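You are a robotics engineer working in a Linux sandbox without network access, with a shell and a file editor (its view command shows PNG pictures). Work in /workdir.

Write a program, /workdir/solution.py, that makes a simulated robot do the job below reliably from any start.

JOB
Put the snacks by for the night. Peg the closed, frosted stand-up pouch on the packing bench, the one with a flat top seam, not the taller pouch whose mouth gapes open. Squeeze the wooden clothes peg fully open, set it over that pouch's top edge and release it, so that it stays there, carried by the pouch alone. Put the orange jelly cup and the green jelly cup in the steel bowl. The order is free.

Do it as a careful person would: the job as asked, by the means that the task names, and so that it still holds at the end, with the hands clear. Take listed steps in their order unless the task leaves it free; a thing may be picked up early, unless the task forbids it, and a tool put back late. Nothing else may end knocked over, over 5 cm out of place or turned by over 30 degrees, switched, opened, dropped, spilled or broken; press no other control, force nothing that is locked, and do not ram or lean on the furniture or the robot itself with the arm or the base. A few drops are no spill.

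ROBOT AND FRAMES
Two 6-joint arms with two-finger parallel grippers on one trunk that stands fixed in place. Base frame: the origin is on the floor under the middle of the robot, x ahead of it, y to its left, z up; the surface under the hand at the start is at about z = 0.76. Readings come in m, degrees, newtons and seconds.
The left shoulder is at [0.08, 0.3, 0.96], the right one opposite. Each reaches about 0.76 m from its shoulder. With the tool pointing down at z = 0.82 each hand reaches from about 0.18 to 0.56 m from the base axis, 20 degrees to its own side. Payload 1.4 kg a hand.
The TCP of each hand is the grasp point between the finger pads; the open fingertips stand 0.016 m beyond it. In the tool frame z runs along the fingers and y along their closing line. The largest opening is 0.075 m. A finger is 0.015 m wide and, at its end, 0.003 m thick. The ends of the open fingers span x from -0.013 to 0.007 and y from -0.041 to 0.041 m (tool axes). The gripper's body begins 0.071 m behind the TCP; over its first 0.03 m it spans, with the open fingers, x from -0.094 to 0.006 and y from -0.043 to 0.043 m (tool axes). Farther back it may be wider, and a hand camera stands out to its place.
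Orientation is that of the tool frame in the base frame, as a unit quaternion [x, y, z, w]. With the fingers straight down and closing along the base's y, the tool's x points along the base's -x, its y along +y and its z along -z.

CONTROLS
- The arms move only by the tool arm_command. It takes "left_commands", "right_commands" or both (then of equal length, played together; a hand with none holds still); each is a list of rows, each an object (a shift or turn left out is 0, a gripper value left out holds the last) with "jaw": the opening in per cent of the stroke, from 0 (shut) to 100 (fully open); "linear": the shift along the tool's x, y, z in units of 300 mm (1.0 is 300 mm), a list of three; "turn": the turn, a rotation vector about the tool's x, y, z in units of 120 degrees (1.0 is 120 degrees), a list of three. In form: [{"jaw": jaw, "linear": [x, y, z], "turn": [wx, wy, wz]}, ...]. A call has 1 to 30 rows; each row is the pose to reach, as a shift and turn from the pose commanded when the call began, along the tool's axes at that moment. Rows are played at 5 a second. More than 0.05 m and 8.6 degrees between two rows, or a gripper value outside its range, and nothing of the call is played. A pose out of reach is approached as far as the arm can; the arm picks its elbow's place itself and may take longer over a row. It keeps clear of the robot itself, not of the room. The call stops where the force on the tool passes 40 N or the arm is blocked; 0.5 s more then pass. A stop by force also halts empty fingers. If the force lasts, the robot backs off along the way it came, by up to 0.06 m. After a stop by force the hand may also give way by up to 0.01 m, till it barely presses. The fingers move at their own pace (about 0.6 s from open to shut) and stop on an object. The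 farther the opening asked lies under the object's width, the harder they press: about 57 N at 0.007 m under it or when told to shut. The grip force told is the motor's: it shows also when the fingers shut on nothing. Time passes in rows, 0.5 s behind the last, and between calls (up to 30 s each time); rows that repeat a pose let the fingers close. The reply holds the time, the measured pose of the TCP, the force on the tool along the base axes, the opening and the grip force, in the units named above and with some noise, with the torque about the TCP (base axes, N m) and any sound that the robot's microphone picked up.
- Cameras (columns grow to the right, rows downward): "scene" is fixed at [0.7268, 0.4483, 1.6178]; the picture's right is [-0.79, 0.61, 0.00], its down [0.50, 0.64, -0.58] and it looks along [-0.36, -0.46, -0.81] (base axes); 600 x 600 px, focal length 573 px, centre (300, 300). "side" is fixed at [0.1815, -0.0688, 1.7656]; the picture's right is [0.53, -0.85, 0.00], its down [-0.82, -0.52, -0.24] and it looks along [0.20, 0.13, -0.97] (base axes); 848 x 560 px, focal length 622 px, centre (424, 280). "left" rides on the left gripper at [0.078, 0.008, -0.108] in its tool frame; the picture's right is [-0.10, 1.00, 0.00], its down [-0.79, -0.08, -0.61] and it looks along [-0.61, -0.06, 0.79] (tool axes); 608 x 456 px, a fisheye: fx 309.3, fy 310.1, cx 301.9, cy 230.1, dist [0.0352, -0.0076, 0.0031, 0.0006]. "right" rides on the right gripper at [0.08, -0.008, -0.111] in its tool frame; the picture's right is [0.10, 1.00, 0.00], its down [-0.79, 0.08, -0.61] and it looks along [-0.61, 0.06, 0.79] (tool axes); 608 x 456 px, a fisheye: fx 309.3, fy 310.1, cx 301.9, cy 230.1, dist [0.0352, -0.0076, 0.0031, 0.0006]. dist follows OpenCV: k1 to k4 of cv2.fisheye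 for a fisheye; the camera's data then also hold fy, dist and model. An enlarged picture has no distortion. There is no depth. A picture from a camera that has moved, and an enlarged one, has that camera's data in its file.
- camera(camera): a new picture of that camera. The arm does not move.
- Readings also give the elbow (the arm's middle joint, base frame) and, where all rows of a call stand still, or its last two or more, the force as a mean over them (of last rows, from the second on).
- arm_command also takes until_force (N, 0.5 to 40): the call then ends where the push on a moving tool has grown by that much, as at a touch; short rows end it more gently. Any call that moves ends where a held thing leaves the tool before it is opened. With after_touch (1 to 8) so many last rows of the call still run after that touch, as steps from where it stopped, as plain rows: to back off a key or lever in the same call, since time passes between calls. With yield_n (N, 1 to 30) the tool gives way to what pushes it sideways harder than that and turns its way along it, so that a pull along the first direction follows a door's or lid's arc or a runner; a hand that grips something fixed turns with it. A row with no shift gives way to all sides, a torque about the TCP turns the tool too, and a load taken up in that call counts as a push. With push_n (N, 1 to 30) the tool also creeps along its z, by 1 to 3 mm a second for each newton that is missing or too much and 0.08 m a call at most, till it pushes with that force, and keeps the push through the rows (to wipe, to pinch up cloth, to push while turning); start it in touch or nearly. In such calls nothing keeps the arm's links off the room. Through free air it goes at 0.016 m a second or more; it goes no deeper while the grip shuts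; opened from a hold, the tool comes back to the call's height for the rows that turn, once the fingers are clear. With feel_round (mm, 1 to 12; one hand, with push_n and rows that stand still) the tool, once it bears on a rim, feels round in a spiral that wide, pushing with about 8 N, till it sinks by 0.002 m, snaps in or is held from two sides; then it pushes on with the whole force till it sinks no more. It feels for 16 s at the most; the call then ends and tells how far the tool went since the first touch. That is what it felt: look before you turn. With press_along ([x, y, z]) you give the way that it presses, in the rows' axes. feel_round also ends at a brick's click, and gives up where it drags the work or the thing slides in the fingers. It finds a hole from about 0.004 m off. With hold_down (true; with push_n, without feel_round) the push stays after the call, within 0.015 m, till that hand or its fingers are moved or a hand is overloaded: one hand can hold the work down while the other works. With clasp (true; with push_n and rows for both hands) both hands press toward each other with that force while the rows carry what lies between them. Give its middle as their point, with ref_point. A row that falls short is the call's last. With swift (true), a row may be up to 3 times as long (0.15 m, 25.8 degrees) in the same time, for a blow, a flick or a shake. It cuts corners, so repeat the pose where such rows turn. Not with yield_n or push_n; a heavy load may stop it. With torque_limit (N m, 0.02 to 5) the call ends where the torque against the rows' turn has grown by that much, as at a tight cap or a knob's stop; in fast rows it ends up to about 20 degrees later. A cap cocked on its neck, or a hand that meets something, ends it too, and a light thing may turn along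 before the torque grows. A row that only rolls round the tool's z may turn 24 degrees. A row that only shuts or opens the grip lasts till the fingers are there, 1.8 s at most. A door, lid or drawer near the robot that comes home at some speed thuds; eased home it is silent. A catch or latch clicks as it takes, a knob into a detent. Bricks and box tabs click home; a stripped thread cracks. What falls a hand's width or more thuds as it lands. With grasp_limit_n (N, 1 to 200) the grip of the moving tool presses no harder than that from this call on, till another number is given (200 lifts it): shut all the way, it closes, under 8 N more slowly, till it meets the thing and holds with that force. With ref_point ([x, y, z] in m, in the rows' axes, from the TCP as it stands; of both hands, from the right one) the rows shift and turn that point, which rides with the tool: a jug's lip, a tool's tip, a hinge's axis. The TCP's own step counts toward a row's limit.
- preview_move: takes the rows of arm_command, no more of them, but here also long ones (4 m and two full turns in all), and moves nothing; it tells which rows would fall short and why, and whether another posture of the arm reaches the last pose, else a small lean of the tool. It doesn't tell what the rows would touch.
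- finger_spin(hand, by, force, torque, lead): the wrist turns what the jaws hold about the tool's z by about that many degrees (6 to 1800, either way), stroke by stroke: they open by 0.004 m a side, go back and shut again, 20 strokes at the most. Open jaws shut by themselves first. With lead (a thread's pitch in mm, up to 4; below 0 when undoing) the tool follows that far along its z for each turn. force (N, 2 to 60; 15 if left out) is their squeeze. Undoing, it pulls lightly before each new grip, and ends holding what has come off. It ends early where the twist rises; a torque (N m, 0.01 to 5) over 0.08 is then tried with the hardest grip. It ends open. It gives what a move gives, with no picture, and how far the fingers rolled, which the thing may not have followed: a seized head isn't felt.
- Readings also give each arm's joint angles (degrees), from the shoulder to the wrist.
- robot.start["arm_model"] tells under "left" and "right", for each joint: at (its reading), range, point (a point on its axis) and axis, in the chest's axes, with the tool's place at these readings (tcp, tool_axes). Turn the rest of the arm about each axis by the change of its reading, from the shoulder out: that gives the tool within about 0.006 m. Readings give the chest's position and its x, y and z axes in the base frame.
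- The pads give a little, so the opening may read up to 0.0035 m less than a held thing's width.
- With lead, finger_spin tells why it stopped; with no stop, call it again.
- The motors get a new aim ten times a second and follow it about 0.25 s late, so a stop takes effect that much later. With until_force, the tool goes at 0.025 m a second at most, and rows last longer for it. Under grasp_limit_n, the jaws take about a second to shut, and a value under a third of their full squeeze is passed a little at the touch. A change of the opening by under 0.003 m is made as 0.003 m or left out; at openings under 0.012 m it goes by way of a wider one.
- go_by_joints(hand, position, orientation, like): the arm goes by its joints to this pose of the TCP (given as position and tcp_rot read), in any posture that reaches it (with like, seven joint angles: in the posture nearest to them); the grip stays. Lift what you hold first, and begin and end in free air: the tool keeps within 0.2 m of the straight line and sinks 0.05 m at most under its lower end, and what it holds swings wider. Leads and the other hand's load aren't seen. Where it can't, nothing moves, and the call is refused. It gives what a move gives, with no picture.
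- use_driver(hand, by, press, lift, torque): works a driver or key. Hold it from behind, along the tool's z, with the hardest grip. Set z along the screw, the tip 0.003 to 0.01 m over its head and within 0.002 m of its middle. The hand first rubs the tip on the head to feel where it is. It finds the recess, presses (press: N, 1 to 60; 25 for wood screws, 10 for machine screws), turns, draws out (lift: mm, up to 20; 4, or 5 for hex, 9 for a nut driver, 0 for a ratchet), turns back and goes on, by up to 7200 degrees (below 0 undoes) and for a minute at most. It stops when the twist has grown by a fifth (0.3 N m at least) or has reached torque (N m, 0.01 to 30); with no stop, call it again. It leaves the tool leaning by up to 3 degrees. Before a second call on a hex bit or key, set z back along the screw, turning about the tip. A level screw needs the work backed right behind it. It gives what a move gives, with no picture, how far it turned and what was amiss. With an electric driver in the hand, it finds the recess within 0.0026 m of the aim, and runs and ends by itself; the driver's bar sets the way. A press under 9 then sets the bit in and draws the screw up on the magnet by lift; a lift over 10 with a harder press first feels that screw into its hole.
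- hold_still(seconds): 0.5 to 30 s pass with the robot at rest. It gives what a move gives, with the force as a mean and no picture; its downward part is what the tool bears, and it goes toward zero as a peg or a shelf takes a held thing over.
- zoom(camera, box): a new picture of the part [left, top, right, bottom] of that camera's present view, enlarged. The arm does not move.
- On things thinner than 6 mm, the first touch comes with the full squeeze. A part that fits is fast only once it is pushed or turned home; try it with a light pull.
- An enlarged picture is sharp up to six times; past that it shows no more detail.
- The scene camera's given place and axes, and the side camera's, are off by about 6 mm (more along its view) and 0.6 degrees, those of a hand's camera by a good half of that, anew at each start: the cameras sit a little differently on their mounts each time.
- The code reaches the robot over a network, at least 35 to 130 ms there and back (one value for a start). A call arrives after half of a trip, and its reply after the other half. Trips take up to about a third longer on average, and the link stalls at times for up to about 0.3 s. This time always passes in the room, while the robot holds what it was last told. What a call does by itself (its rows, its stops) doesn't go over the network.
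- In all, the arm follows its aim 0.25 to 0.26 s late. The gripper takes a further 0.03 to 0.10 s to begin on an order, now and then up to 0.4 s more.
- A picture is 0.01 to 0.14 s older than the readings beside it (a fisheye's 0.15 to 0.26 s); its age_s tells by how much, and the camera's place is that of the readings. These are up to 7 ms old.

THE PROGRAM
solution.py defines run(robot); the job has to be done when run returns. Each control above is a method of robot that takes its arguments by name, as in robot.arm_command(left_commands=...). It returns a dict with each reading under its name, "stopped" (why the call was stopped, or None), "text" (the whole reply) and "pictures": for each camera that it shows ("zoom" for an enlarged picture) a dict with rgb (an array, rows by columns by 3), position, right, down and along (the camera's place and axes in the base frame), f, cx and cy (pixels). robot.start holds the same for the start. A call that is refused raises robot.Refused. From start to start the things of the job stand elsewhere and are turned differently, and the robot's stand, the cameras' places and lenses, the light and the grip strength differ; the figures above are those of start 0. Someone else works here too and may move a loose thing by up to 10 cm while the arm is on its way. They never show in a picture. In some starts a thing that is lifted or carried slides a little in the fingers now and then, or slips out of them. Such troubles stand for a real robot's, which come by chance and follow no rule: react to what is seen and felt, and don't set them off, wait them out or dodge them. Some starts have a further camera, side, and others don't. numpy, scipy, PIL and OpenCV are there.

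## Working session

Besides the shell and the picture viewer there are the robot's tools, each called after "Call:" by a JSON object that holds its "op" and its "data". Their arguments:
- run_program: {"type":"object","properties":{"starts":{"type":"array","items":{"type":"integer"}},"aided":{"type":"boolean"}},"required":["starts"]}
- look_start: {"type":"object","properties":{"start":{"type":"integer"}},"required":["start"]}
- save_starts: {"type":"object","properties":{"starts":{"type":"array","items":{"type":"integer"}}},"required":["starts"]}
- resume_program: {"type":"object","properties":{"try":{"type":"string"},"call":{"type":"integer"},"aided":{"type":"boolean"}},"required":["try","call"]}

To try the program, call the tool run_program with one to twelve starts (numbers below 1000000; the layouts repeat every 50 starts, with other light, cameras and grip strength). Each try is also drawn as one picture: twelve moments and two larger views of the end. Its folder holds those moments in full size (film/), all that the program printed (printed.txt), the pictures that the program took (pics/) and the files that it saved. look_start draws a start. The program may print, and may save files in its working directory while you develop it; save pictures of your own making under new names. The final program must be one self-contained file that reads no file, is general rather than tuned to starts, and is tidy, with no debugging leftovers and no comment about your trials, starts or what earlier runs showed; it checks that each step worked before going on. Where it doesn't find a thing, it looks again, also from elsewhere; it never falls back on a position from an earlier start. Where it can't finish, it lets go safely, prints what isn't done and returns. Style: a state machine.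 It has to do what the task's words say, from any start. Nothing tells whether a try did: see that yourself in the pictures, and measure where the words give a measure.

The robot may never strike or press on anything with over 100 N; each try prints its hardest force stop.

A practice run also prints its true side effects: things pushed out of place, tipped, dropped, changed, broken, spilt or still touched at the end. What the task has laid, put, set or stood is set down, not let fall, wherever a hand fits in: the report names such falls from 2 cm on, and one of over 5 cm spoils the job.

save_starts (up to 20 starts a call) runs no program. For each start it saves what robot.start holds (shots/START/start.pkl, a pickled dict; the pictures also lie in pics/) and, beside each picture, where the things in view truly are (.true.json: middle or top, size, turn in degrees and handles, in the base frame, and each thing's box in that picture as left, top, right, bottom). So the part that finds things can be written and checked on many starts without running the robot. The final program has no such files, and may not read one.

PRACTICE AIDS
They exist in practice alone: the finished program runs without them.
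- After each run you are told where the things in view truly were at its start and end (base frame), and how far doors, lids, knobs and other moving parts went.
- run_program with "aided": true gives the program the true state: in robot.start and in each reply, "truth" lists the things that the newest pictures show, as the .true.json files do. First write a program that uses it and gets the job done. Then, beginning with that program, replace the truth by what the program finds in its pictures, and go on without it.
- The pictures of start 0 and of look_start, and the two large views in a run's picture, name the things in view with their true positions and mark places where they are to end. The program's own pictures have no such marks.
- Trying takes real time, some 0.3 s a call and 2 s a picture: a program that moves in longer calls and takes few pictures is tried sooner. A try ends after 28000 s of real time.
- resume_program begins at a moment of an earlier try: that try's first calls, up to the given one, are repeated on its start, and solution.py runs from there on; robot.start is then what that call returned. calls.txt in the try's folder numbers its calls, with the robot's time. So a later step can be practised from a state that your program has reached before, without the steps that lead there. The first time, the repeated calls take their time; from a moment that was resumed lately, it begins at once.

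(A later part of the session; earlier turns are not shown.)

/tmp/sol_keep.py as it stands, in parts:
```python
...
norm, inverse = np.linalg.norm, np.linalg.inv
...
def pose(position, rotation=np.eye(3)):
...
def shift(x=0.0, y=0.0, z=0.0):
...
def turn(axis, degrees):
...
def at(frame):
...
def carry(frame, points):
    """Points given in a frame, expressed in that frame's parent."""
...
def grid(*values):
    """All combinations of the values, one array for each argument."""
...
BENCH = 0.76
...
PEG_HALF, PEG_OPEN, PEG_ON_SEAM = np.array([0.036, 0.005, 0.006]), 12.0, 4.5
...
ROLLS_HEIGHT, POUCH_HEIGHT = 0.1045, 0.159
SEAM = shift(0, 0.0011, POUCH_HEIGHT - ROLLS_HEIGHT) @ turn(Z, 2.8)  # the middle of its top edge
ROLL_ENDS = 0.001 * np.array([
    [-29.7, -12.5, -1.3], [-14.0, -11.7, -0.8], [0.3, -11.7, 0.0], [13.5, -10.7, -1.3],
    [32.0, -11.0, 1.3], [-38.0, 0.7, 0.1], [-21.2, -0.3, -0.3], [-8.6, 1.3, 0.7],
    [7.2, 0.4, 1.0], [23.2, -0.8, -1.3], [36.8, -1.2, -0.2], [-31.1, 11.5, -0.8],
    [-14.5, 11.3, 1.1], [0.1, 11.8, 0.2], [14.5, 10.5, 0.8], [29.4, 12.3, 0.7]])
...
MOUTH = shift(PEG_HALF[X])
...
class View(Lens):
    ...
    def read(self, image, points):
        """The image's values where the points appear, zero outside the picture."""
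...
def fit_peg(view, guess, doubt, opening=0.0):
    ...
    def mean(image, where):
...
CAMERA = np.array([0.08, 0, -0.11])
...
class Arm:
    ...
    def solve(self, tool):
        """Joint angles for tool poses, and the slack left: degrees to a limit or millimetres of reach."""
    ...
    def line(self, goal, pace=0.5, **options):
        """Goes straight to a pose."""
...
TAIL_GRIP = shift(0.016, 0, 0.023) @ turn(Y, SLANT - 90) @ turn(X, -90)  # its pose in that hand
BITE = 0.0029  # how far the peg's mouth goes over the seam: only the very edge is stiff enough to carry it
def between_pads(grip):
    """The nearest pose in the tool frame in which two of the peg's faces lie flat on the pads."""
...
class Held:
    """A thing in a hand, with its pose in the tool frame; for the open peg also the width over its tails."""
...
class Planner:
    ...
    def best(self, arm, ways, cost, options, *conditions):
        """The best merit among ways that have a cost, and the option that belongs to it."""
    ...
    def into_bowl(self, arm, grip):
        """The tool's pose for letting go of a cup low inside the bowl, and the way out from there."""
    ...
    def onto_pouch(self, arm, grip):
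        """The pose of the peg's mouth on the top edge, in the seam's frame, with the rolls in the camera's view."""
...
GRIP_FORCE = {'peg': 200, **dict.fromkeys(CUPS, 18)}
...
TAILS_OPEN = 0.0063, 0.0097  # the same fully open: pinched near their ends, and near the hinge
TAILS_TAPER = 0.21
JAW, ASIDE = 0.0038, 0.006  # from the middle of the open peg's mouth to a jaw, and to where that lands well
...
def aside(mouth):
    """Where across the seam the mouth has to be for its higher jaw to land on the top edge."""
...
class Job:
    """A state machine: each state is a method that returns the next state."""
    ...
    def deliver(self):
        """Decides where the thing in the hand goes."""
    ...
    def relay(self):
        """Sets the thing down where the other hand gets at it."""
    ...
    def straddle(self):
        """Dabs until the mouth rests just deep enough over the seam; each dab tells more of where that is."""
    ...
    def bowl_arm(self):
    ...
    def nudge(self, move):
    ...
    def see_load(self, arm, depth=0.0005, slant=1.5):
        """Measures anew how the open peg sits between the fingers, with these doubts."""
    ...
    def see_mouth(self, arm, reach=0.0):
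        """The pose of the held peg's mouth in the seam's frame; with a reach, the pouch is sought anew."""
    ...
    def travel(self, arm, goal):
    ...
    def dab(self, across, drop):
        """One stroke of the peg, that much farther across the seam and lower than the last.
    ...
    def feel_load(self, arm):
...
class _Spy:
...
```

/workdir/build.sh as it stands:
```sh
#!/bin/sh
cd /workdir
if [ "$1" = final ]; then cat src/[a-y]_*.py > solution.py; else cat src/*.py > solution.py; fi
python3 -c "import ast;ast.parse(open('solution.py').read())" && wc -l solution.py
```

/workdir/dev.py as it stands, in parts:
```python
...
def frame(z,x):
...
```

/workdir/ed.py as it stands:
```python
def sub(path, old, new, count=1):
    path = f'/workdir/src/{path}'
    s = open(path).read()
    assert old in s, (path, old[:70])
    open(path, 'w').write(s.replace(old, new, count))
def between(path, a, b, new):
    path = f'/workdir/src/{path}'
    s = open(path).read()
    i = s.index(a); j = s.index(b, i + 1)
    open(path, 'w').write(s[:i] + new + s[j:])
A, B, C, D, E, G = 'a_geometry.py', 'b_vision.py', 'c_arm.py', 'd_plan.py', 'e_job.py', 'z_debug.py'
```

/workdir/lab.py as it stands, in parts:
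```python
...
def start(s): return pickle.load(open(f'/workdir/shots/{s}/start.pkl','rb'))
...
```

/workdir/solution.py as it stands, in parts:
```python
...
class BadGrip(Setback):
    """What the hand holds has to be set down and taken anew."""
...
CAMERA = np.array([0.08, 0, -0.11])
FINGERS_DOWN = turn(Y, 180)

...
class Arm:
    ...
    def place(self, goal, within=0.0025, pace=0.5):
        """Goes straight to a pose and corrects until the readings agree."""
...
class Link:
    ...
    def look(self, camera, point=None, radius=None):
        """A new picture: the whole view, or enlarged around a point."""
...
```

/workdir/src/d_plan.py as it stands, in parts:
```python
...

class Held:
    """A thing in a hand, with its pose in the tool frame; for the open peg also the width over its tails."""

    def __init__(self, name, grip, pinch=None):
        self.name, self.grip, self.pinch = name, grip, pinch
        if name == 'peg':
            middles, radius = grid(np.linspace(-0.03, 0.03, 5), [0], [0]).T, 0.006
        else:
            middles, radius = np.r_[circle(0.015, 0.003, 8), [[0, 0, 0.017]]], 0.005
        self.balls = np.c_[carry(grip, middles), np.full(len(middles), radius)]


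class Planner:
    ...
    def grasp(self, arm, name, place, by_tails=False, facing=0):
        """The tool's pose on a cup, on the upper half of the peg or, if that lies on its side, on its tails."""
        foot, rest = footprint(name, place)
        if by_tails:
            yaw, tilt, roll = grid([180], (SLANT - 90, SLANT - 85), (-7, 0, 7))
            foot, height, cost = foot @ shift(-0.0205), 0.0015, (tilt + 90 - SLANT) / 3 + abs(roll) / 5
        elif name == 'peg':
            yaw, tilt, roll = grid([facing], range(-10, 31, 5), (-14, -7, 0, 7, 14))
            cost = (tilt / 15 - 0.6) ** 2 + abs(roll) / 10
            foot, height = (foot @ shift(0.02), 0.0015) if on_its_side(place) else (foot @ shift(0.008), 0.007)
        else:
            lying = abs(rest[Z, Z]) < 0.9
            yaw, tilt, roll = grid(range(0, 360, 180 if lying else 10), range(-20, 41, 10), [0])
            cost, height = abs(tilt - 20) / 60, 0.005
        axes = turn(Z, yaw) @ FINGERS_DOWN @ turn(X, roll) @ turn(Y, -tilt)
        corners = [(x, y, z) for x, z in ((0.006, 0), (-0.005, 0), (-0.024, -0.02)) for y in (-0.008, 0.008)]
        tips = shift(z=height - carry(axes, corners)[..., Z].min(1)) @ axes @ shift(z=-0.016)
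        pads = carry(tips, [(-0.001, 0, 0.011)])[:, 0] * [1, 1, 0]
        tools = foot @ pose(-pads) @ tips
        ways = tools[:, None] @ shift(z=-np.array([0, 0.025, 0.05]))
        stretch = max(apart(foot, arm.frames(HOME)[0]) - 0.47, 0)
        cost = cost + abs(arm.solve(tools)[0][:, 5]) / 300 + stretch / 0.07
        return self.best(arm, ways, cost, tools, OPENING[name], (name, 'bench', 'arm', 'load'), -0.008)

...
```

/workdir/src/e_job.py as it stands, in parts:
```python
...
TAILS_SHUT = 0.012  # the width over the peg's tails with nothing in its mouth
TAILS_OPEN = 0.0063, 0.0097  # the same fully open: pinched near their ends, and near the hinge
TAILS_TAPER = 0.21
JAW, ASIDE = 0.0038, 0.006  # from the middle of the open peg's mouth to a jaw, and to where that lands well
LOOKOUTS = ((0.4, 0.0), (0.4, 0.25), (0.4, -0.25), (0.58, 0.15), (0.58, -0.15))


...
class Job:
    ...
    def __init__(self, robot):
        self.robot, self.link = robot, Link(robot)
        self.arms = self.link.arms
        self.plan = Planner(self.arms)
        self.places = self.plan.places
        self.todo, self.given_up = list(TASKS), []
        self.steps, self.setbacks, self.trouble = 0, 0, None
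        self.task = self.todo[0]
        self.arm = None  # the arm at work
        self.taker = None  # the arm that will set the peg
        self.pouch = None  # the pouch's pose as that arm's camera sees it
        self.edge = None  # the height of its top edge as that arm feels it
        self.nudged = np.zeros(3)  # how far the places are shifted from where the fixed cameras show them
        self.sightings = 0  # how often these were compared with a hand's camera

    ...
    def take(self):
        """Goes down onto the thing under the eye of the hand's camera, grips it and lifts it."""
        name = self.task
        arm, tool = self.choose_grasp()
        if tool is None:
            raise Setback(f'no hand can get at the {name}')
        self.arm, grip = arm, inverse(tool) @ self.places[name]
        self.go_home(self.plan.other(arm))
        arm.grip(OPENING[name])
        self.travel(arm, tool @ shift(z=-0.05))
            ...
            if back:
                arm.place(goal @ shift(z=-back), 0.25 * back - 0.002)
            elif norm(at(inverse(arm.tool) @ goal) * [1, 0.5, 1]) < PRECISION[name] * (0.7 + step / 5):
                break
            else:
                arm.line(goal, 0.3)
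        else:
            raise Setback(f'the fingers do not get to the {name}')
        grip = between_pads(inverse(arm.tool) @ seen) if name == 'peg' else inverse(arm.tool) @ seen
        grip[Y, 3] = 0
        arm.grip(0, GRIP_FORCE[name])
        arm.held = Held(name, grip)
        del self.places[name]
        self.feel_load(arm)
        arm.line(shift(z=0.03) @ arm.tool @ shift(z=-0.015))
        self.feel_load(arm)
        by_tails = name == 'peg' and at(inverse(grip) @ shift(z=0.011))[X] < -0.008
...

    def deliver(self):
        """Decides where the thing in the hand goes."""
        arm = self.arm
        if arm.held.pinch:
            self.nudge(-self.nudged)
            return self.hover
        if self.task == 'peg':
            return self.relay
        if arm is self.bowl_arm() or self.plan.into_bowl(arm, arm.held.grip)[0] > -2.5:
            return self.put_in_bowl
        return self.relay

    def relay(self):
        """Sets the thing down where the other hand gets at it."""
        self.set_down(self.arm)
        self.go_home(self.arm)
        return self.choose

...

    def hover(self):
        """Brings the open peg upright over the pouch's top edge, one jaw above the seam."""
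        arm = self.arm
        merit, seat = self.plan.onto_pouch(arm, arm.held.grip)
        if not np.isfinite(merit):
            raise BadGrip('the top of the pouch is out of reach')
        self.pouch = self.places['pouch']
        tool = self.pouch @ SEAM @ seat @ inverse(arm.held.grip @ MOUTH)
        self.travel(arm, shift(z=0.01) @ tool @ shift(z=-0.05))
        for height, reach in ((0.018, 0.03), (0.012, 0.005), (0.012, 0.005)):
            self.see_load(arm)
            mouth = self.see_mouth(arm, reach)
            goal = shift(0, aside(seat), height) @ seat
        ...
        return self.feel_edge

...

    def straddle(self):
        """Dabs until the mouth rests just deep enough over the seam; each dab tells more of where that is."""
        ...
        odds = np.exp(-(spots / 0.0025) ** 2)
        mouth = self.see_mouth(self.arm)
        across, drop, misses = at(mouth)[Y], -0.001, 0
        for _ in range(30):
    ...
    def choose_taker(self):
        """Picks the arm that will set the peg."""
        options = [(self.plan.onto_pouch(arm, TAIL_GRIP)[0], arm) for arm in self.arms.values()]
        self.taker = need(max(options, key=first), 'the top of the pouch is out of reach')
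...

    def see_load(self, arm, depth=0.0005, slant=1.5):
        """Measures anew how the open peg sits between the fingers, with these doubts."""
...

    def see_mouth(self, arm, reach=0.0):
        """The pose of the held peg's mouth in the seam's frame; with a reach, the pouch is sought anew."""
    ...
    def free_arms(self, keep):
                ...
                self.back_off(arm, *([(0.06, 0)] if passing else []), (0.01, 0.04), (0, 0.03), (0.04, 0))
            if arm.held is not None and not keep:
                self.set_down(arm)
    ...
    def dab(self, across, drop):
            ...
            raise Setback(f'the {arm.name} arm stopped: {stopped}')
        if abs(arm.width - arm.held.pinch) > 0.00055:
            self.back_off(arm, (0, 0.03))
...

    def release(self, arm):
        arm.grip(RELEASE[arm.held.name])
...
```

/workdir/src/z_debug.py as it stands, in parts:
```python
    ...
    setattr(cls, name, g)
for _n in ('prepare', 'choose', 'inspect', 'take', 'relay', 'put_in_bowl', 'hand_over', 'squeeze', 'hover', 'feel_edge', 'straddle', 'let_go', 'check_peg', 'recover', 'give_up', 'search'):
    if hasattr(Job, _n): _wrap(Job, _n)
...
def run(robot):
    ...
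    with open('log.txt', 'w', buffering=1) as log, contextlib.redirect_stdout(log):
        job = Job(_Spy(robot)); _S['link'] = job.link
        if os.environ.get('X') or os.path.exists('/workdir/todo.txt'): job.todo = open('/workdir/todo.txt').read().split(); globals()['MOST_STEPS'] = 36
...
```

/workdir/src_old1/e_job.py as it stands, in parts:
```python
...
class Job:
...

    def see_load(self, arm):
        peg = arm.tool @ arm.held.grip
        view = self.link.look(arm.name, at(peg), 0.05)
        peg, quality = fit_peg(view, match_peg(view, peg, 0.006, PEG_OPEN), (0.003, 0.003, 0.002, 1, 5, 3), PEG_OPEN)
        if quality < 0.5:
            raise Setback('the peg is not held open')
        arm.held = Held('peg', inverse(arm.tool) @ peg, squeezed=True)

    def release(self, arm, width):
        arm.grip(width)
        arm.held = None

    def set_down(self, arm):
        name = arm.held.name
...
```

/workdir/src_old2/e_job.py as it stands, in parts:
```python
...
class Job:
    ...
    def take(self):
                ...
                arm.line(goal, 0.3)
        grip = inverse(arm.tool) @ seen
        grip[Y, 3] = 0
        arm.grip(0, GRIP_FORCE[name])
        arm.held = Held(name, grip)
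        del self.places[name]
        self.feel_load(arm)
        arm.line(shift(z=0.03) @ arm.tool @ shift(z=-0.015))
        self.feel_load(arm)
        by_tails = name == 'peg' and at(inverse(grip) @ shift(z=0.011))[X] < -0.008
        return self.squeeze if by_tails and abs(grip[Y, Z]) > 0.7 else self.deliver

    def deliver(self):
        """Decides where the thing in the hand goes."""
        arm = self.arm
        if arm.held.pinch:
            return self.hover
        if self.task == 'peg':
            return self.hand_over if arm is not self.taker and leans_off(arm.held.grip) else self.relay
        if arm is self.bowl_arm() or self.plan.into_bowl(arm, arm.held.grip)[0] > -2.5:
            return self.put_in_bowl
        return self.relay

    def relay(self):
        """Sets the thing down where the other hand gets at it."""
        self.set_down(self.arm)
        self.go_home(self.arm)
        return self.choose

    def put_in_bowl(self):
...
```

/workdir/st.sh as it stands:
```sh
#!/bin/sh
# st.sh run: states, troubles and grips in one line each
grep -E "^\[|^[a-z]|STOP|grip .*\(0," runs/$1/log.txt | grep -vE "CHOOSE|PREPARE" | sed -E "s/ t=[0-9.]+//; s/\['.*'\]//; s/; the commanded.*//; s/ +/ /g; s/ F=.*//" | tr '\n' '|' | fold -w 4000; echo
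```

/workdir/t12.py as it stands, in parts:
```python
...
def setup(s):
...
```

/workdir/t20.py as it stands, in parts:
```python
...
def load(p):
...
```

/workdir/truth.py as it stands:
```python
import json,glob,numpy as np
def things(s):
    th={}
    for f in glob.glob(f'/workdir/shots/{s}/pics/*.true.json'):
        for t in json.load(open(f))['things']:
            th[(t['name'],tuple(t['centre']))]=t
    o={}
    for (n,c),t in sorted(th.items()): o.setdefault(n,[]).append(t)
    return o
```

Call:
{"op": "resume_program", "data": {"try": "071_start6", "call": 132, "aided": true}}

```text
start 6: the program ran to its end; ended at 205 s after 30 calls; force stops 0; side effects: peg is still touched; peg jaw is still touched; picture: runs/074_start6/film.png
truly, at the start (base frame, m): clothes peg jaw middle [0.423, 0.02, 0.769], turned to -0.0 degrees (shut 0.0, open 12.0); clothes peg middle [0.419, 0.018, 0.763], turned 23.0 degrees; green wafer roll pouch middle [0.594, 0.042, 0.84], turned -50.0 degrees; jelly cup middle [0.307, 0.014, 0.771], turned 18.0 degrees; steel mixing bowl middle [0.618, -0.262, 0.805], turned 39.0 degrees; jelly cup middle [0.374, -0.091, 0.771], turned -13.0 degrees; memo pad middle [0.579, 0.23, 0.764], turned -110.0 degrees; sealer timer dial middle [0.561, -0.465, 0.791], turned to 0.0 degrees (shut 0.0, open 240.0); clear wrapper middle [0.621, 0.261, 0.76], its own corners [[0.588, 0.299, 0.76], [0.58, 0.23, 0.76], [0.655, 0.222, 0.76], [0.662, 0.291, 0.76]], 100% lying open; sealer arm middle [0.713, -0.47, 0.902], turned to -0.0 degrees (shut 0.0, open 20.0); heat sealer middle [0.73, -0.47, 0.809], turned -90.0 degrees; tea carton flap middle [0.727, 0.112, 0.768], turned to 52.0 degrees (shut 0.0, open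 88.0)
truly, at the end (base frame, m): clothes peg jaw middle [0.451, 0.036, 1.01], turned to 12.0 degrees (shut 0.0, open 12.0); clothes peg middle [0.454, 0.033, 1.017], turned 62.0 degrees; green wafer roll pouch middle [0.594, 0.042, 0.84], turned -50.0 degrees; jelly cup middle [0.606, -0.242, 0.775], turned -72.0 degrees; steel mixing bowl middle [0.618, -0.262, 0.805], turned 39.0 degrees; jelly cup middle [0.603, -0.28, 0.775], turned -12.0 degrees; sealer timer dial middle [0.561, -0.465, 0.791], turned to 0.0 degrees (shut 0.0, open 240.0); memo pad middle [0.579, 0.23, 0.764], turned -110.0 degrees; tea carton flap middle [0.727, 0.112, 0.768], turned to 52.0 degrees (shut 0.0, open 88.0); clear wrapper middle [0.621, 0.261, 0.76], its own corners [[0.588, 0.299, 0.76], [0.58, 0.23, 0.76], [0.655, 0.222, 0.76], [0.662, 0.291, 0.76]], 100% lying open; sealer arm middle [0.713, -0.47, 0.902], turned to -0.0 degrees (shut 0.0, open 20.0)
truly, parts that move: clothes peg jaw turns from 0 (shut) to 12 (open) degrees: -0 at the start, -0 to 12 on the way, 12 at the end; sealer timer dial turns from 0 (shut) to 240 (open) degrees: 0 at the start, 0 to 0 on the way, 0 at the end; sealer arm turns from 0 (shut) to 20 (open) degrees: -0 at the start, -0 to -0 on the way, -0 at the end; tea carton flap turns from 0 (shut) to 88 (open) degrees: 52 at the start, 52 to 52 on the way, 52 at the end
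grip 179.2 0.0096 19.7 [ 5.  -2.6 17.7] 7.2 96 [369.1   6.8 778.7]
None
lift 180.9 0.0096 19.0 [ 4.8 -3.  19.3] 7.5 94 [361.8   6.  814.2]
go None 183.1 0.0096 19.5 [ 3.  -3.7 15.8] 7.5 114 [403.6 -27.4 896.7]
go None 186.8 0.0096 19.4 [ 3.8 -6.5 11.7] 7.5 137 [ 448.8   29.3 1028.3]
squeeze 188.0 0.0081 49.9 [ 4.6 -6.4 12.4] 12.0 138 [ 449.2   29.6 1028.8]
ease 14 189.3 0.0099 18.2 [ 4.8 -6.6 12.7] 5.9 136 [ 449.2   29.4 1029.2]
ease 6 190.5 0.0114 8.1 [ 4.9 -5.8 12. ] 0.8 135 [ 449.1   29.3 1029.1]
ease 4 191.8 0.0117 7.2 [ 4.8 -5.9 12.2] 0.2 134 [ 449.    29.4 1029.3]
ease 3 193.0 0.0117 7.2 [ 4.8 -6.  12.2] 0.2 134 [ 449.    29.4 1029.4]
ease 2 194.3 0.0117 6.4 [ 4.6 -6.2 12.2] -0.0 134 [ 449.2   29.6 1029.5]
go None 197.9 0.0117 6.1 [ 4.8 -3.1 16.1] -0.0 115 [407.  -27.  908.2]
go None 201.6 0.0117 5.9 [ 3.7 -6.5 12.8] -0.0 134 [ 448.1   29.5 1027.1]
squeeze 202.8 0.0083 54.1 [ 4.1 -6.5 12.1] 12.0 138 [ 448.6   30.  1027.6]
ease at once 204.1 0.0117 7.4 [ 4.1 -6.2 11.8] 0.3 134 [ 448.5   30.1 1028.2]
squeeze 205.3 0.0083 54.0 [ 4.3 -6.8 12.7] 12.0 138 [ 448.4   30.  1028.3]
```

```bash
cd /workdir && cat t12.py; cat > t43.py <<'EOF'
from t12 import *
job=setup(19);P=job.plan
def onto(self,arm,grip,tips,leans):
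        flip, along, tip, lean = grid((0, 180), (0.005, 0.015, 0.025, 0.035, 0.045), tips, leans)
        seats = turn(Z, flip) @ shift(-along) @ turn(Z, 90) @ turn(Y, 90 + tip) @ turn(Z, lean)
        tools = self.places['pouch'] @ SEAM @ seats @ inverse(grip @ MOUTH)
        ways = np.stack([shift(z=-BITE) @ tools, shift(z=0.02) @ tools, shift(z=0.01) @ tools @ shift(z=-0.05)], 1)
        ends = carry(inverse(shift(z=0.01) @ tools) @ self.places['pouch'], ROLL_ENDS) - CAMERA
        unseen = np.mean(ends[..., X] > 0.05 * ends[..., Z], -1)
        cost = along / 0.08 + abs(tip) / 7 + abs(lean) / 6 + 4 * unseen
        m,k=self.best(arm, ways, cost, range(len(cost)), 0.045, ('peg', 'arm', 'load'), 0.002, 0.02)
        if k is None: return '      --        '
        return f'{m:5.1f} t{tip[k]:3.0f} l{lean[k]:2.0f} s{arm.solve(ways[k])[1].min():2.0f}'
for k in list(P.places):
    if k in ('green','orange','peg'): del P.places[k]
for x,y in ((.52,.13),(.555,.13),(.58,.1),(.61,.075)):
  for sl in (60,):
    g=shift(0.016, 0, 0.023) @ turn(Y, sl - 90) @ turn(X, -90)
    P.places['bowl']=shift(.70,y-.28,.85)
    for yaw in (45,60,75,90,105,120,135):
        P.places['pouch']=shift(x,y,BENCH+ROLLS_HEIGHT)@turn(Z,yaw)
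        print(x,y,sl,yaw,'|'.join(onto(P,a,g,range(-12,13,4),range(-8,9,4)) for a in job.arms.values()))
EOF
python3 t43.py
```

```text
from lab import *
def setup(s):
    class R: pass
    R.start=start(s);L=Link(R);P=Planner(L.arms);T=things(s);cups=sorted(T['jelly cup'],key=lambda t:t['centre'][1])
    tf=lambda t,z:shift(*t['centre'][:2],z)@turn(Z,t['yaw'])
    P.places=dict(green=tf(cups[0],BENCH),orange=tf(cups[1],BENCH),peg=tf(T['clothes peg'][0],BENCH+.006),pouch=tf(T['green wafer roll pouch'][0],BENCH+ROLLS_HEIGHT),bowl=tf(T['steel mixing bowl'][0],.85),sealer=shift(*T['heat sealer'][0]['centre'][:2],.8))
    P.map_bench(View(R.start['pictures']['scene'],L.gains['scene']))
    L.readings=dict(L.readings)
    for n,a in L.arms.items():
        t=a.frames(HOME)[-1];L.readings[n+'_position']=at(t);L.readings[n+'_tcp_rot']=Rotation.from_matrix(t[:3,:3]).as_quat()
    return L,P
if __name__=='__main__':
  for s in range(20):
    L,P=setup(s);t0=time.time();o=f'{s:2} '
    for c in CUPS:
        o+=c[0]+':'
        for a in L.arms.values():
            m,t=P.grasp(a,c);o+=f'{m:5.1f}'
            if np.isfinite(m):
                g=inverse(t)@P.places[c];a.held=Held(c,g);m2,w=P.into_bowl(a,g);a.held=None
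                o+=f'/{m2:4.1f}'
                if np.isfinite(m2): cp=w[0]@g;o+=f'(h{(at(cp@shift(z=.008))[Z]-.771)*1000:.0f} t{np.degrees(np.arccos(cp[2,2])):.0f})'
    for c in CUPS: del P.places[c]
    o+=' | peg'+''.join(f'{P.grasp(a,"peg")[0]:5.1f}' for a in L.arms.values())+' |'

    print(o,round(time.time()-t0,1))Traceback (most recent call last):
  File "/workdir/t43.py", line 2, in <module>
    job=setup(19);P=job.plan
                    ^^^^^^^^
AttributeError: 'tuple' object has no attribute 'plan'
```

```bash
cd /workdir && sed -i 's/job=setup(19);P=job.plan/job,P=setup(19)/' t43.py && python3 t43.py; python3 - <<'EOF'
import sys; sys.path.insert(0,'/workdir')
from truth import things
for s in range(20):
    p=things(s)['green wafer roll pouch'][0];b=things(s)['steel mixing bowl'][0]; print(s,p['centre'][:2],round(p['yaw']%180),'bowl-pouch',[round(a-c,2) for a,c in zip(b['centre'][:2],p['centre'][:2])],end=' | ')
EOF
```

```text
0.52 0.13 60 45  -3.9 t 12 l 0 s13| -1.6 t  0 l 0 s79
0.52 0.13 60 60       --        | -1.6 t  0 l 0 s63
0.52 0.13 60 75       --        | -1.6 t  0 l 0 s46
0.52 0.13 60 90  -3.6 t-12 l 0 s16| -2.5 t  4 l 0 s14
0.52 0.13 60 105  -1.6 t  0 l 0 s30|      --        
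0.52 0.13 60 120  -1.6 t  0 l 0 s39|      --        
0.52 0.13 60 135  -1.6 t  0 l 0 s55|      --        
0.555 0.13 60 45  -3.6 t 12 l 0 s16| -1.6 t  0 l 0 s74
0.555 0.13 60 60       --        | -1.6 t  0 l 0 s57
0.555 0.13 60 75       --        | -1.6 t  0 l 0 s22
0.555 0.13 60 90  -4.0 t-12 l 0 s11| -3.7 t 12 l 0 s13
0.555 0.13 60 105  -1.6 t  0 l 0 s28|      --        
0.555 0.13 60 120  -1.6 t  0 l 0 s40|      --        
0.555 0.13 60 135  -1.6 t  0 l 0 s55|      --        
0.58 0.1 60 45  -4.6 t 12 l 0 s 4| -1.6 t  0 l 0 s72
0.58 0.1 60 60       --        | -1.6 t  0 l 0 s51
0.58 0.1 60 75       --        | -2.1 t  0 l 0 s12
0.58 0.1 60 90  -3.7 t-12 l 0 s15| -4.9 t 12 l-4 s10
0.58 0.1 60 105  -1.6 t  0 l 0 s32|      --        
0.58 0.1 60 120  -1.6 t  0 l 0 s43|      --        
0.58 0.1 60 135  -1.6 t  0 l 0 s59|      --        
0.61 0.075 60 45       --        | -1.6 t  0 l 0 s60
0.61 0.075 60 60       --        | -1.6 t  0 l 0 s35
0.61 0.075 60 75       --        | -2.7 t  8 l 0 s18
0.61 0.075 60 90  -4.5 t-12 l 0 s 4|      --        
0.61 0.075 60 105  -1.6 t  0 l 0 s28|      --        
0.61 0.075 60 120  -1.6 t  0 l 0 s45|      --        
0.61 0.075 60 135  -1.6 t  0 l 0 s62|      --        
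0 [0.479, 0.111] 178 bowl-pouch [0.15, -0.16] | 1 [0.551, 0.14] 119 bowl-pouch [0.08, -0.27] | 2 [0.472, 0.147] 20 bowl-pouch [0.23, -0.3] | 3 [0.578, 0.104] 11 bowl-pouch [0.11, -0.29] | 4 [0.537, 0.041] 41 bowl-pouch [0.16, -0.32] | 5 [0.61, 0.075] 132 bowl-pouch [0.1, -0.33] | 6 [0.594, 0.042] 130 bowl-pouch [0.02, -0.3] | 7 [0.485, 0.106] 63 bowl-pouch [0.09, -0.3] | 8 [0.57, 0.057] 125 bowl-pouch [0.11, -0.25] | 9 [0.454, 0.091] 134 bowl-pouch [0.15, -0.22] | 10 [0.492, 0.059] 11 bowl-pouch [0.14, -0.18] | 11 [0.54, 0.138] 173 bowl-pouch [0.16, -0.31] | 12 [0.493, 0.103] 24 bowl-pouch [0.12, -0.3] | 13 [0.541, 0.08] 152 bowl-pouch [0.22, -0.23] | 14 [0.611, 0.064] 107 bowl-pouch [0.11, -0.26] | 15 [0.597, 0.082] 99 bowl-pouch [0.07, -0.28] | 16 [0.549, 0.181] 114 bowl-pouch [0.11, -0.35] | 17 [0.571, 0.064] 60 bowl-pouch [0.08, -0.21] | 18 [0.536, 0.065] 71 bowl-pouch [0.22, -0.3] | 19 [0.554, 0.132] 96 bowl-pouch [0.15, -0.26] | 
```

```bash
cd /workdir && cat > p1.py <<'EOF'
from ed import *
between(D, "        flip, along, tip, lean = grid(", "        tools = self.places['pouch'] @ SEAM", '''        flip, along, skew, tip, lean = grid((0, 180), np.linspace(0.005, 0.045, 5), (-3, 0, 3),
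                                            range(-12, 13, 3), range(-8, 9, 4))
        seats = turn(Z, flip) @ shift(-along) @ turn(Z, 90 + skew) @ turn(Y, 90 + tip) @ turn(Z, lean)
''')
sub(D, "cost = along / 0.08 + abs(tip) / 7 + abs(lean) / 6 + 4 * unseen", "cost = along / 0.08 + abs(skew) / 4 + abs(tip) / 10 + (tip / 10) ** 2 + abs(lean) / 6 + 4 * unseen")
between(E, "        grip = between_pads(inverse(arm.tool) @ seen) if", "    def deliver(self):", '''        return self.lift

    def lift(self):
        """Grips the thing and lifts it. A peg that is pinched by its tails is tried once and then carried shut."""
        arm, name = self.arm, self.task
        grip = inverse(arm.tool) @ self.sighted
        arm.held = Held(name, between_pads(grip) if name == 'peg' else pose(at(grip) * [1, 0, 1], grip[:3, :3]))
        del self.places[name]
        arm.grip(0, GRIP_FORCE[name])
        self.feel_load(arm)
        if name == 'peg' and arm.held.by_tails():
            self.squeeze_open(arm)
            arm.grip(0, CARRY_FORCE)
        arm.line(shift(z=0.03) @ arm.tool @ shift(z=-0.015))
        self.feel_load(arm)
        return self.deliver

''')
EOF
echo skip
```

```text
skip
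```

```bash
cd /workdir && cat > t44.py <<'EOF'
from t20 import *
import re
PADS=shift(-0.001,0,0.011)
for run in sys.argv[1:]:
    L=open(f'runs/{run}/log.txt').read()
    for m in list(re.finditer(r'HOVER.*\n.*#(\d+) (left|right) peg',L))[:4]:
        d,v=load(f'runs/{run}/fit{int(m[1]):03d}.pkl');g=d['a'][0];T=d['tool'];o=f'{run} {m[1]} tight {d["out"][1]:.2f}'
        for sw in (-24,-12,0,12,24):
            gg=T@PADS@turn(Y,sw)@inverse(T@PADS)@g
            p,q=fit_peg(v,gg,(0.003,0.0015,0.0008,1,1.2,4),PEG_OPEN);r=inverse(T)@p
            o+=f' | {q:.2f} sl{np.degrees(np.arctan2(r[X,X],r[Z,X])):.0f} {r[X,3]*1000:.0f},{r[Z,3]*1000:.0f}'
        print(o)
EOF
python3 t44.py 070_start19 069_start13 071_start19 071_start5 071_start2 069_start7 069_start1
```

```text
070_start19 102 tight 0.84 | 0.74 sl28 13,30 | 0.83 sl39 16,28 | 0.83 sl51 17,25 | 0.83 sl53 17,24 | 0.81 sl55 17,23
070_start19 149 tight 0.54 | 0.67 sl25 15,34 | 0.67 sl32 17,29 | 0.53 sl53 22,28 | 0.91 sl87 21,22 | 0.91 sl88 21,22
070_start19 169 tight 0.55 | 0.67 sl25 14,35 | 0.65 sl32 19,32 | 0.55 sl54 22,29 | 0.92 sl88 22,22 | 0.90 sl88 22,22
070_start19 173 tight 0.55 | 0.67 sl26 16,34 | 0.68 sl30 19,29 | 0.58 sl55 23,28 | 0.93 sl89 22,22 | 0.93 sl89 22,22
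069_start13 85 tight 0.67 | 0.55 sl47 12,30 | 0.67 sl51 17,25 | 0.67 sl51 17,24 | 0.67 sl51 17,24 | 0.51 sl75 15,22
071_start19 115 tight 0.84 | 0.79 sl30 14,31 | 0.82 sl44 16,28 | 0.82 sl56 18,24 | 0.83 sl62 17,24 | 0.83 sl67 17,25
071_start19 195 tight 0.86 | 0.69 sl28 13,32 | 0.83 sl44 17,30 | 0.86 sl58 20,25 | 0.88 sl62 20,25 | 0.87 sl62 20,24
071_start19 321 tight 0.78 | 0.74 sl38 13,30 | 0.83 sl51 17,26 | 0.78 sl57 16,26 | 0.74 sl61 16,25 | 0.71 sl64 15,25
071_start5 83 tight 0.65 | 0.50 sl44 20,32 | 0.67 sl50 19,27 | 0.66 sl50 19,26 | 0.63 sl60 17,26 | 0.62 sl62 18,24
071_start2 97 tight 1.00 | 0.81 sl33 11,32 | 0.95 sl49 13,32 | 1.00 sl56 19,25 | 1.00 sl61 18,25 | 1.00 sl61 18,25
069_start7 73 tight 0.96 | 0.77 sl27 16,31 | 0.86 sl43 17,29 | 0.96 sl56 19,26 | 0.95 sl59 18,25 | 0.93 sl61 18,24
069_start1 70 tight 0.95 | 0.88 sl35 12,30 | 0.86 sl43 13,27 | 0.94 sl58 16,24 | 0.95 sl64 16,24 | 0.95 sl72 15,24
069_start1 83 tight 0.95 | 0.85 sl35 12,33 | 0.89 sl46 14,30 | 0.96 sl60 18,26 | 0.95 sl66 18,26 | 0.92 sl75 18,24
069_start1 96 tight 0.83 | 0.70 sl38 14,31 | 0.77 sl51 16,28 | 0.83 sl61 18,26 | 0.82 sl64 18,25 | 0.81 sl76 18,24
069_start1 105 tight 0.76 | 0.67 sl41 15,30 | 0.74 sl53 20,26 | 0.76 sl57 19,24 | 0.76 sl66 18,25 | 0.75 sl74 18,25
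```

```bash
cd /workdir && cat > p1.py <<'EOF'
from ed import *
between(D, "        flip, along, tip, lean = grid(", "        tools = self.places['pouch'] @ SEAM", '''        flip, along, skew, tip, lean = grid((0, 180), np.linspace(0.005, 0.045, 5), (-3, 0, 3),
                                            range(-12, 13, 3), range(-8, 9, 4))
        seats = turn(Z, flip) @ shift(-along) @ turn(Z, 90 + skew) @ turn(Y, 90 + tip) @ turn(Z, lean)
''')
sub(D, "cost = along / 0.08 + abs(tip) / 7 + abs(lean) / 6 + 4 * unseen", "cost = along / 0.08 + abs(skew) / 4 + abs(tip) / 10 + (tip / 10) ** 2 + abs(lean) / 6 + 4 * unseen")
between(D, "class Held:", "        if name == 'peg':\n            middles", '''class Held:
    """A thing in a hand, with its pose in the tool frame."""

    def __init__(self, name, grip):
        self.name, self.grip = name, grip
        self.by_tails = name == 'peg' and abs(grip[Y, Z]) > 0.7 and at(inverse(grip) @ PADS)[X] < -0.008
''')
sub(D, "pads = carry(tips, [(-0.001, 0, 0.011)])[:, 0] * [1, 1, 0]", "pads = at(tips @ PADS) * [1, 1, 0]")
sub(C, "FINGERS_DOWN = ", "PADS = shift(-0.001, 0, 0.011)  # where the fingers bear on a small thing\nFINGERS_DOWN = ")
between(E, "        grip = between_pads(inverse(arm.tool) @ seen) if", "    def relay(self):", '''        grip = inverse(arm.tool) @ seen
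        grip[Y, 3] = 0
        arm.held = Held(name, between_pads(grip) if name == 'peg' else grip)
        del self.places[name]
        return self.lift

    def lift(self):
        """Grips the thing and lifts it. A peg pinched by its tails is tried once, then carried shut."""
        arm = self.arm
        arm.grip(0, GRIP_FORCE[self.task])
        self.feel_load(arm)
        if arm.held.by_tails:
            self.pinch = self.squeeze_fully(arm)
            arm.grip(0, SHUT_FORCE)
        arm.line(shift(z=0.03) @ arm.tool @ shift(z=-0.015))
        self.feel_load(arm)
        return self.deliver

    def deliver(self):
        """Decides where the thing in the hand goes."""
        arm = self.arm
        if self.task == 'peg':
            return self.approach if arm.held.by_tails else self.relay
        if arm is self.bowl_arm() or self.plan.into_bowl(arm, arm.held.grip)[0] > -2.5:
            return self.put_in_bowl
        return self.relay

''')
between(E, "    def hover(self):", "    def straddle(self):", '''    def approach(self):
        """Carries the peg, mouth down, to a place above the pouch."""
        arm = self.arm
        self.nudge(-self.nudged)
        self.pouch = self.places['pouch']
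        merit, self.seat = self.plan.onto_pouch(arm, arm.held.grip)
        if not np.isfinite(merit):
            raise BadGrip('the top of the pouch is out of reach')
        tool = self.pouch @ SEAM @ self.seat @ inverse(arm.held.grip @ MOUTH)
        self.travel(arm, shift(z=0.01) @ tool @ shift(z=-0.05))
        return self.hover

    def hover(self):
        """Squeezes the peg fully open and brings one of its jaws just above the pouch's top edge."""
        arm = self.arm
        self.squeeze_fully(arm)
        for height, reach in ((0.018, 0.03), (0.012, 0.005), (0.012, 0.005)):
            self.see_load(arm)
            mouth = self.see_mouth(arm, reach)
            goal = shift(0, aside(self.seat), height) @ self.seat
            arm.place(self.pouch @ SEAM @ goal @ inverse(self.pouch @ SEAM @ mouth) @ arm.tool, pace=0.3)
        return self.feel_edge

    def feel_edge(self):
        """Dabs lower and lower until that jaw lands on the top edge at the same height again and again."""
        mouth, aim = self.see_mouth(self.arm), aside(self.seat)
        across, above = at(mouth)[1:]
        drop, heights = above - 0.004, []
        while above > -0.009 and len(heights) < 20:
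            seen, above, height = self.dab(aim - across, drop)
            across, drop, heights = (aim + seen) / 2, DAB_STEP, sorted([*heights, height])
            for level in (heights[:4], heights[1:5]):
                if len(level) == 4 and np.ptp(level) < 0.0008 and level[0] < heights[0] + 0.0012 and above < 0.006:
                    self.edge = np.median(level) + JAW * abs(mouth[Y, X])
                    self.overrun = DAB_STEP * (np.sum(heights < level[0] + 0.0012) - 0.5)
                    return self.straddle
        raise BadGrip("the pouch's top edge is not to be felt")

''')
sub(E, "across, drop, misses = at(mouth)[Y], -0.001, 0", "across, drop, misses = at(mouth)[Y], BITE - min(self.overrun, 0.008), 0")
between(E, "    def see_load(", "    def see_mouth(", '''    def see_load(self, arm):
        """Measures anew how the open peg sits between the fingers, where it may have slid or swung."""
        self.feel_load(arm)
        grip = between_pads(arm.held.grip @ shift((self.pinch - arm.width) / TAILS_TAPER))
        view = self.link.look(arm.name, at(arm.tool @ grip), 0.055)
        peg, quality = fit_peg(view, arm.tool @ grip, (0.003, 0.001, 0.0008, 1, 1.2, 2), PEG_OPEN)
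        swings = arm.tool @ PADS @ turn(Y, np.array([-20, 20])) @ inverse(PADS) @ grip
        if quality < 0.7 and any(fit_peg(view, swung, (0.003, 0.0015, 0.0008, 1, 1.2, 4), PEG_OPEN)[1] > quality + 0.25
                                 for swung in swings):
            raise BadGrip('the peg has swung between the fingers')
        arm.held, self.pinch = Held('peg', inverse(arm.tool) @ peg if quality > 0.45 else grip), arm.width

''')
sub(E, "arm.held.pinch) > 0.00055", "self.pinch) > 0.00055")
sub(E, "    def release(self, arm):", '''    def squeeze_fully(self, arm):
        """Squeezes the peg's tails with all force; returns the width over them."""
        if arm.grip(0) > TAILS_OPEN:
            raise BadGrip('the peg does not open fully')
        self.feel_load(arm)
        return arm.width

    def release(self, arm):''')
sub(E, "TAILS_OPEN = 0.0063, 0.0097  # the same fully open: pinched near their ends, and near the hinge\n", "TAILS_OPEN = 0.0093  # the most that the same may be when it is fully open\n")
sub(E, "TAILS_TAPER = 0.21\n", "TAILS_TAPER = 0.21\nSHUT_FORCE = 3  # too little to open the peg\nDAB_STEP = 0.0015\n")
sub(E, """            if arm.held is not None and not keep:""", """            if arm.held is not None and arm.held.by_tails:
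                arm.grip(0, SHUT_FORCE)
            if arm.held is not None and not keep:""")
sub(E, """        self.pouch = None  # the pouch's pose as that arm's camera sees it
        self.edge = None  # the height of its top edge as that arm feels it
""", """        self.pinch = None  # the width over the open peg's tails in that hand
        self.pouch = None  # the pouch's pose as that hand's camera sees it
        self.seat = None  # the pose that the peg's mouth is to have, in the seam's frame
        self.edge = None  # the height of the top edge as the arm feels it
        self.overrun = None  # how far below that the last dab was aimed
""")
sub(E, "options = [(self.plan.onto_pouch(arm, TAIL_GRIP)[0], arm) for arm in self.arms.values()]", "options = [(self.plan.onto_pouch(arm, TAIL_GRIP)[0] + (arm is self.taker), arm) for arm in self.arms.values()]")
sub(E, "Goes down onto the thing under the eye of the hand's camera, grips it and lifts it.", "Goes down onto the thing under the eye of the hand's camera.")
sub(G, "'take', 'relay',", "'take', 'lift', 'approach', 'relay',")
sub(G, "        job = Job(_Spy(robot));", """        spy = _Spy(robot)
        if os.path.exists('/workdir/noside.txt') and 'side' in spy.start['pictures'] and (int(spy.start['left_position'][0] * 1e4 + .5) % 2 or 'all' in open('/workdir/noside.txt').read()):
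            spy.start = dict(spy.start, pictures={k: v for k, v in spy.start['pictures'].items() if k != 'side'}); print('no side')
        job = Job(spy);""")
EOF
python3 p1.py && grep -n "pinch\|TAILS_OPEN" src/*.py | grep -v '"""' ; echo half > noside.txt; ./build.sh; sed -i 's/grep -vE "CHOOSE|PREPARE"/grep -vE "CHOOSE|PREPARE|LIFT|RECOVER|\\(0, (3|28|14)\\)|\\(0,\\)"/' st.sh; python3 -m pyflakes solution.py 2>&1 | head
```

```text
src/d_plan.py:12:SLANT = 60  # between the fingers and the peg that they have pinched on the bench
src/e_job.py:10:TAILS_OPEN = 0.0093  # the most that the same may be when it is fully open
src/e_job.py:44:        self.pinch = None  # the width over the open peg's tails in that hand
src/e_job.py:164:            self.pinch = self.squeeze_fully(arm)
src/e_job.py:455:        grip = between_pads(arm.held.grip @ shift((self.pinch - arm.width) / TAILS_TAPER))
src/e_job.py:462:        arm.held, self.pinch = Held('peg', inverse(arm.tool) @ peg if quality > 0.45 else grip), arm.width
src/e_job.py:524:        if abs(arm.width - self.pinch) > 0.00055:
src/e_job.py:542:        if arm.grip(0) > TAILS_OPEN:
1705 solution.py
python3.13: No module named pyflakes
```

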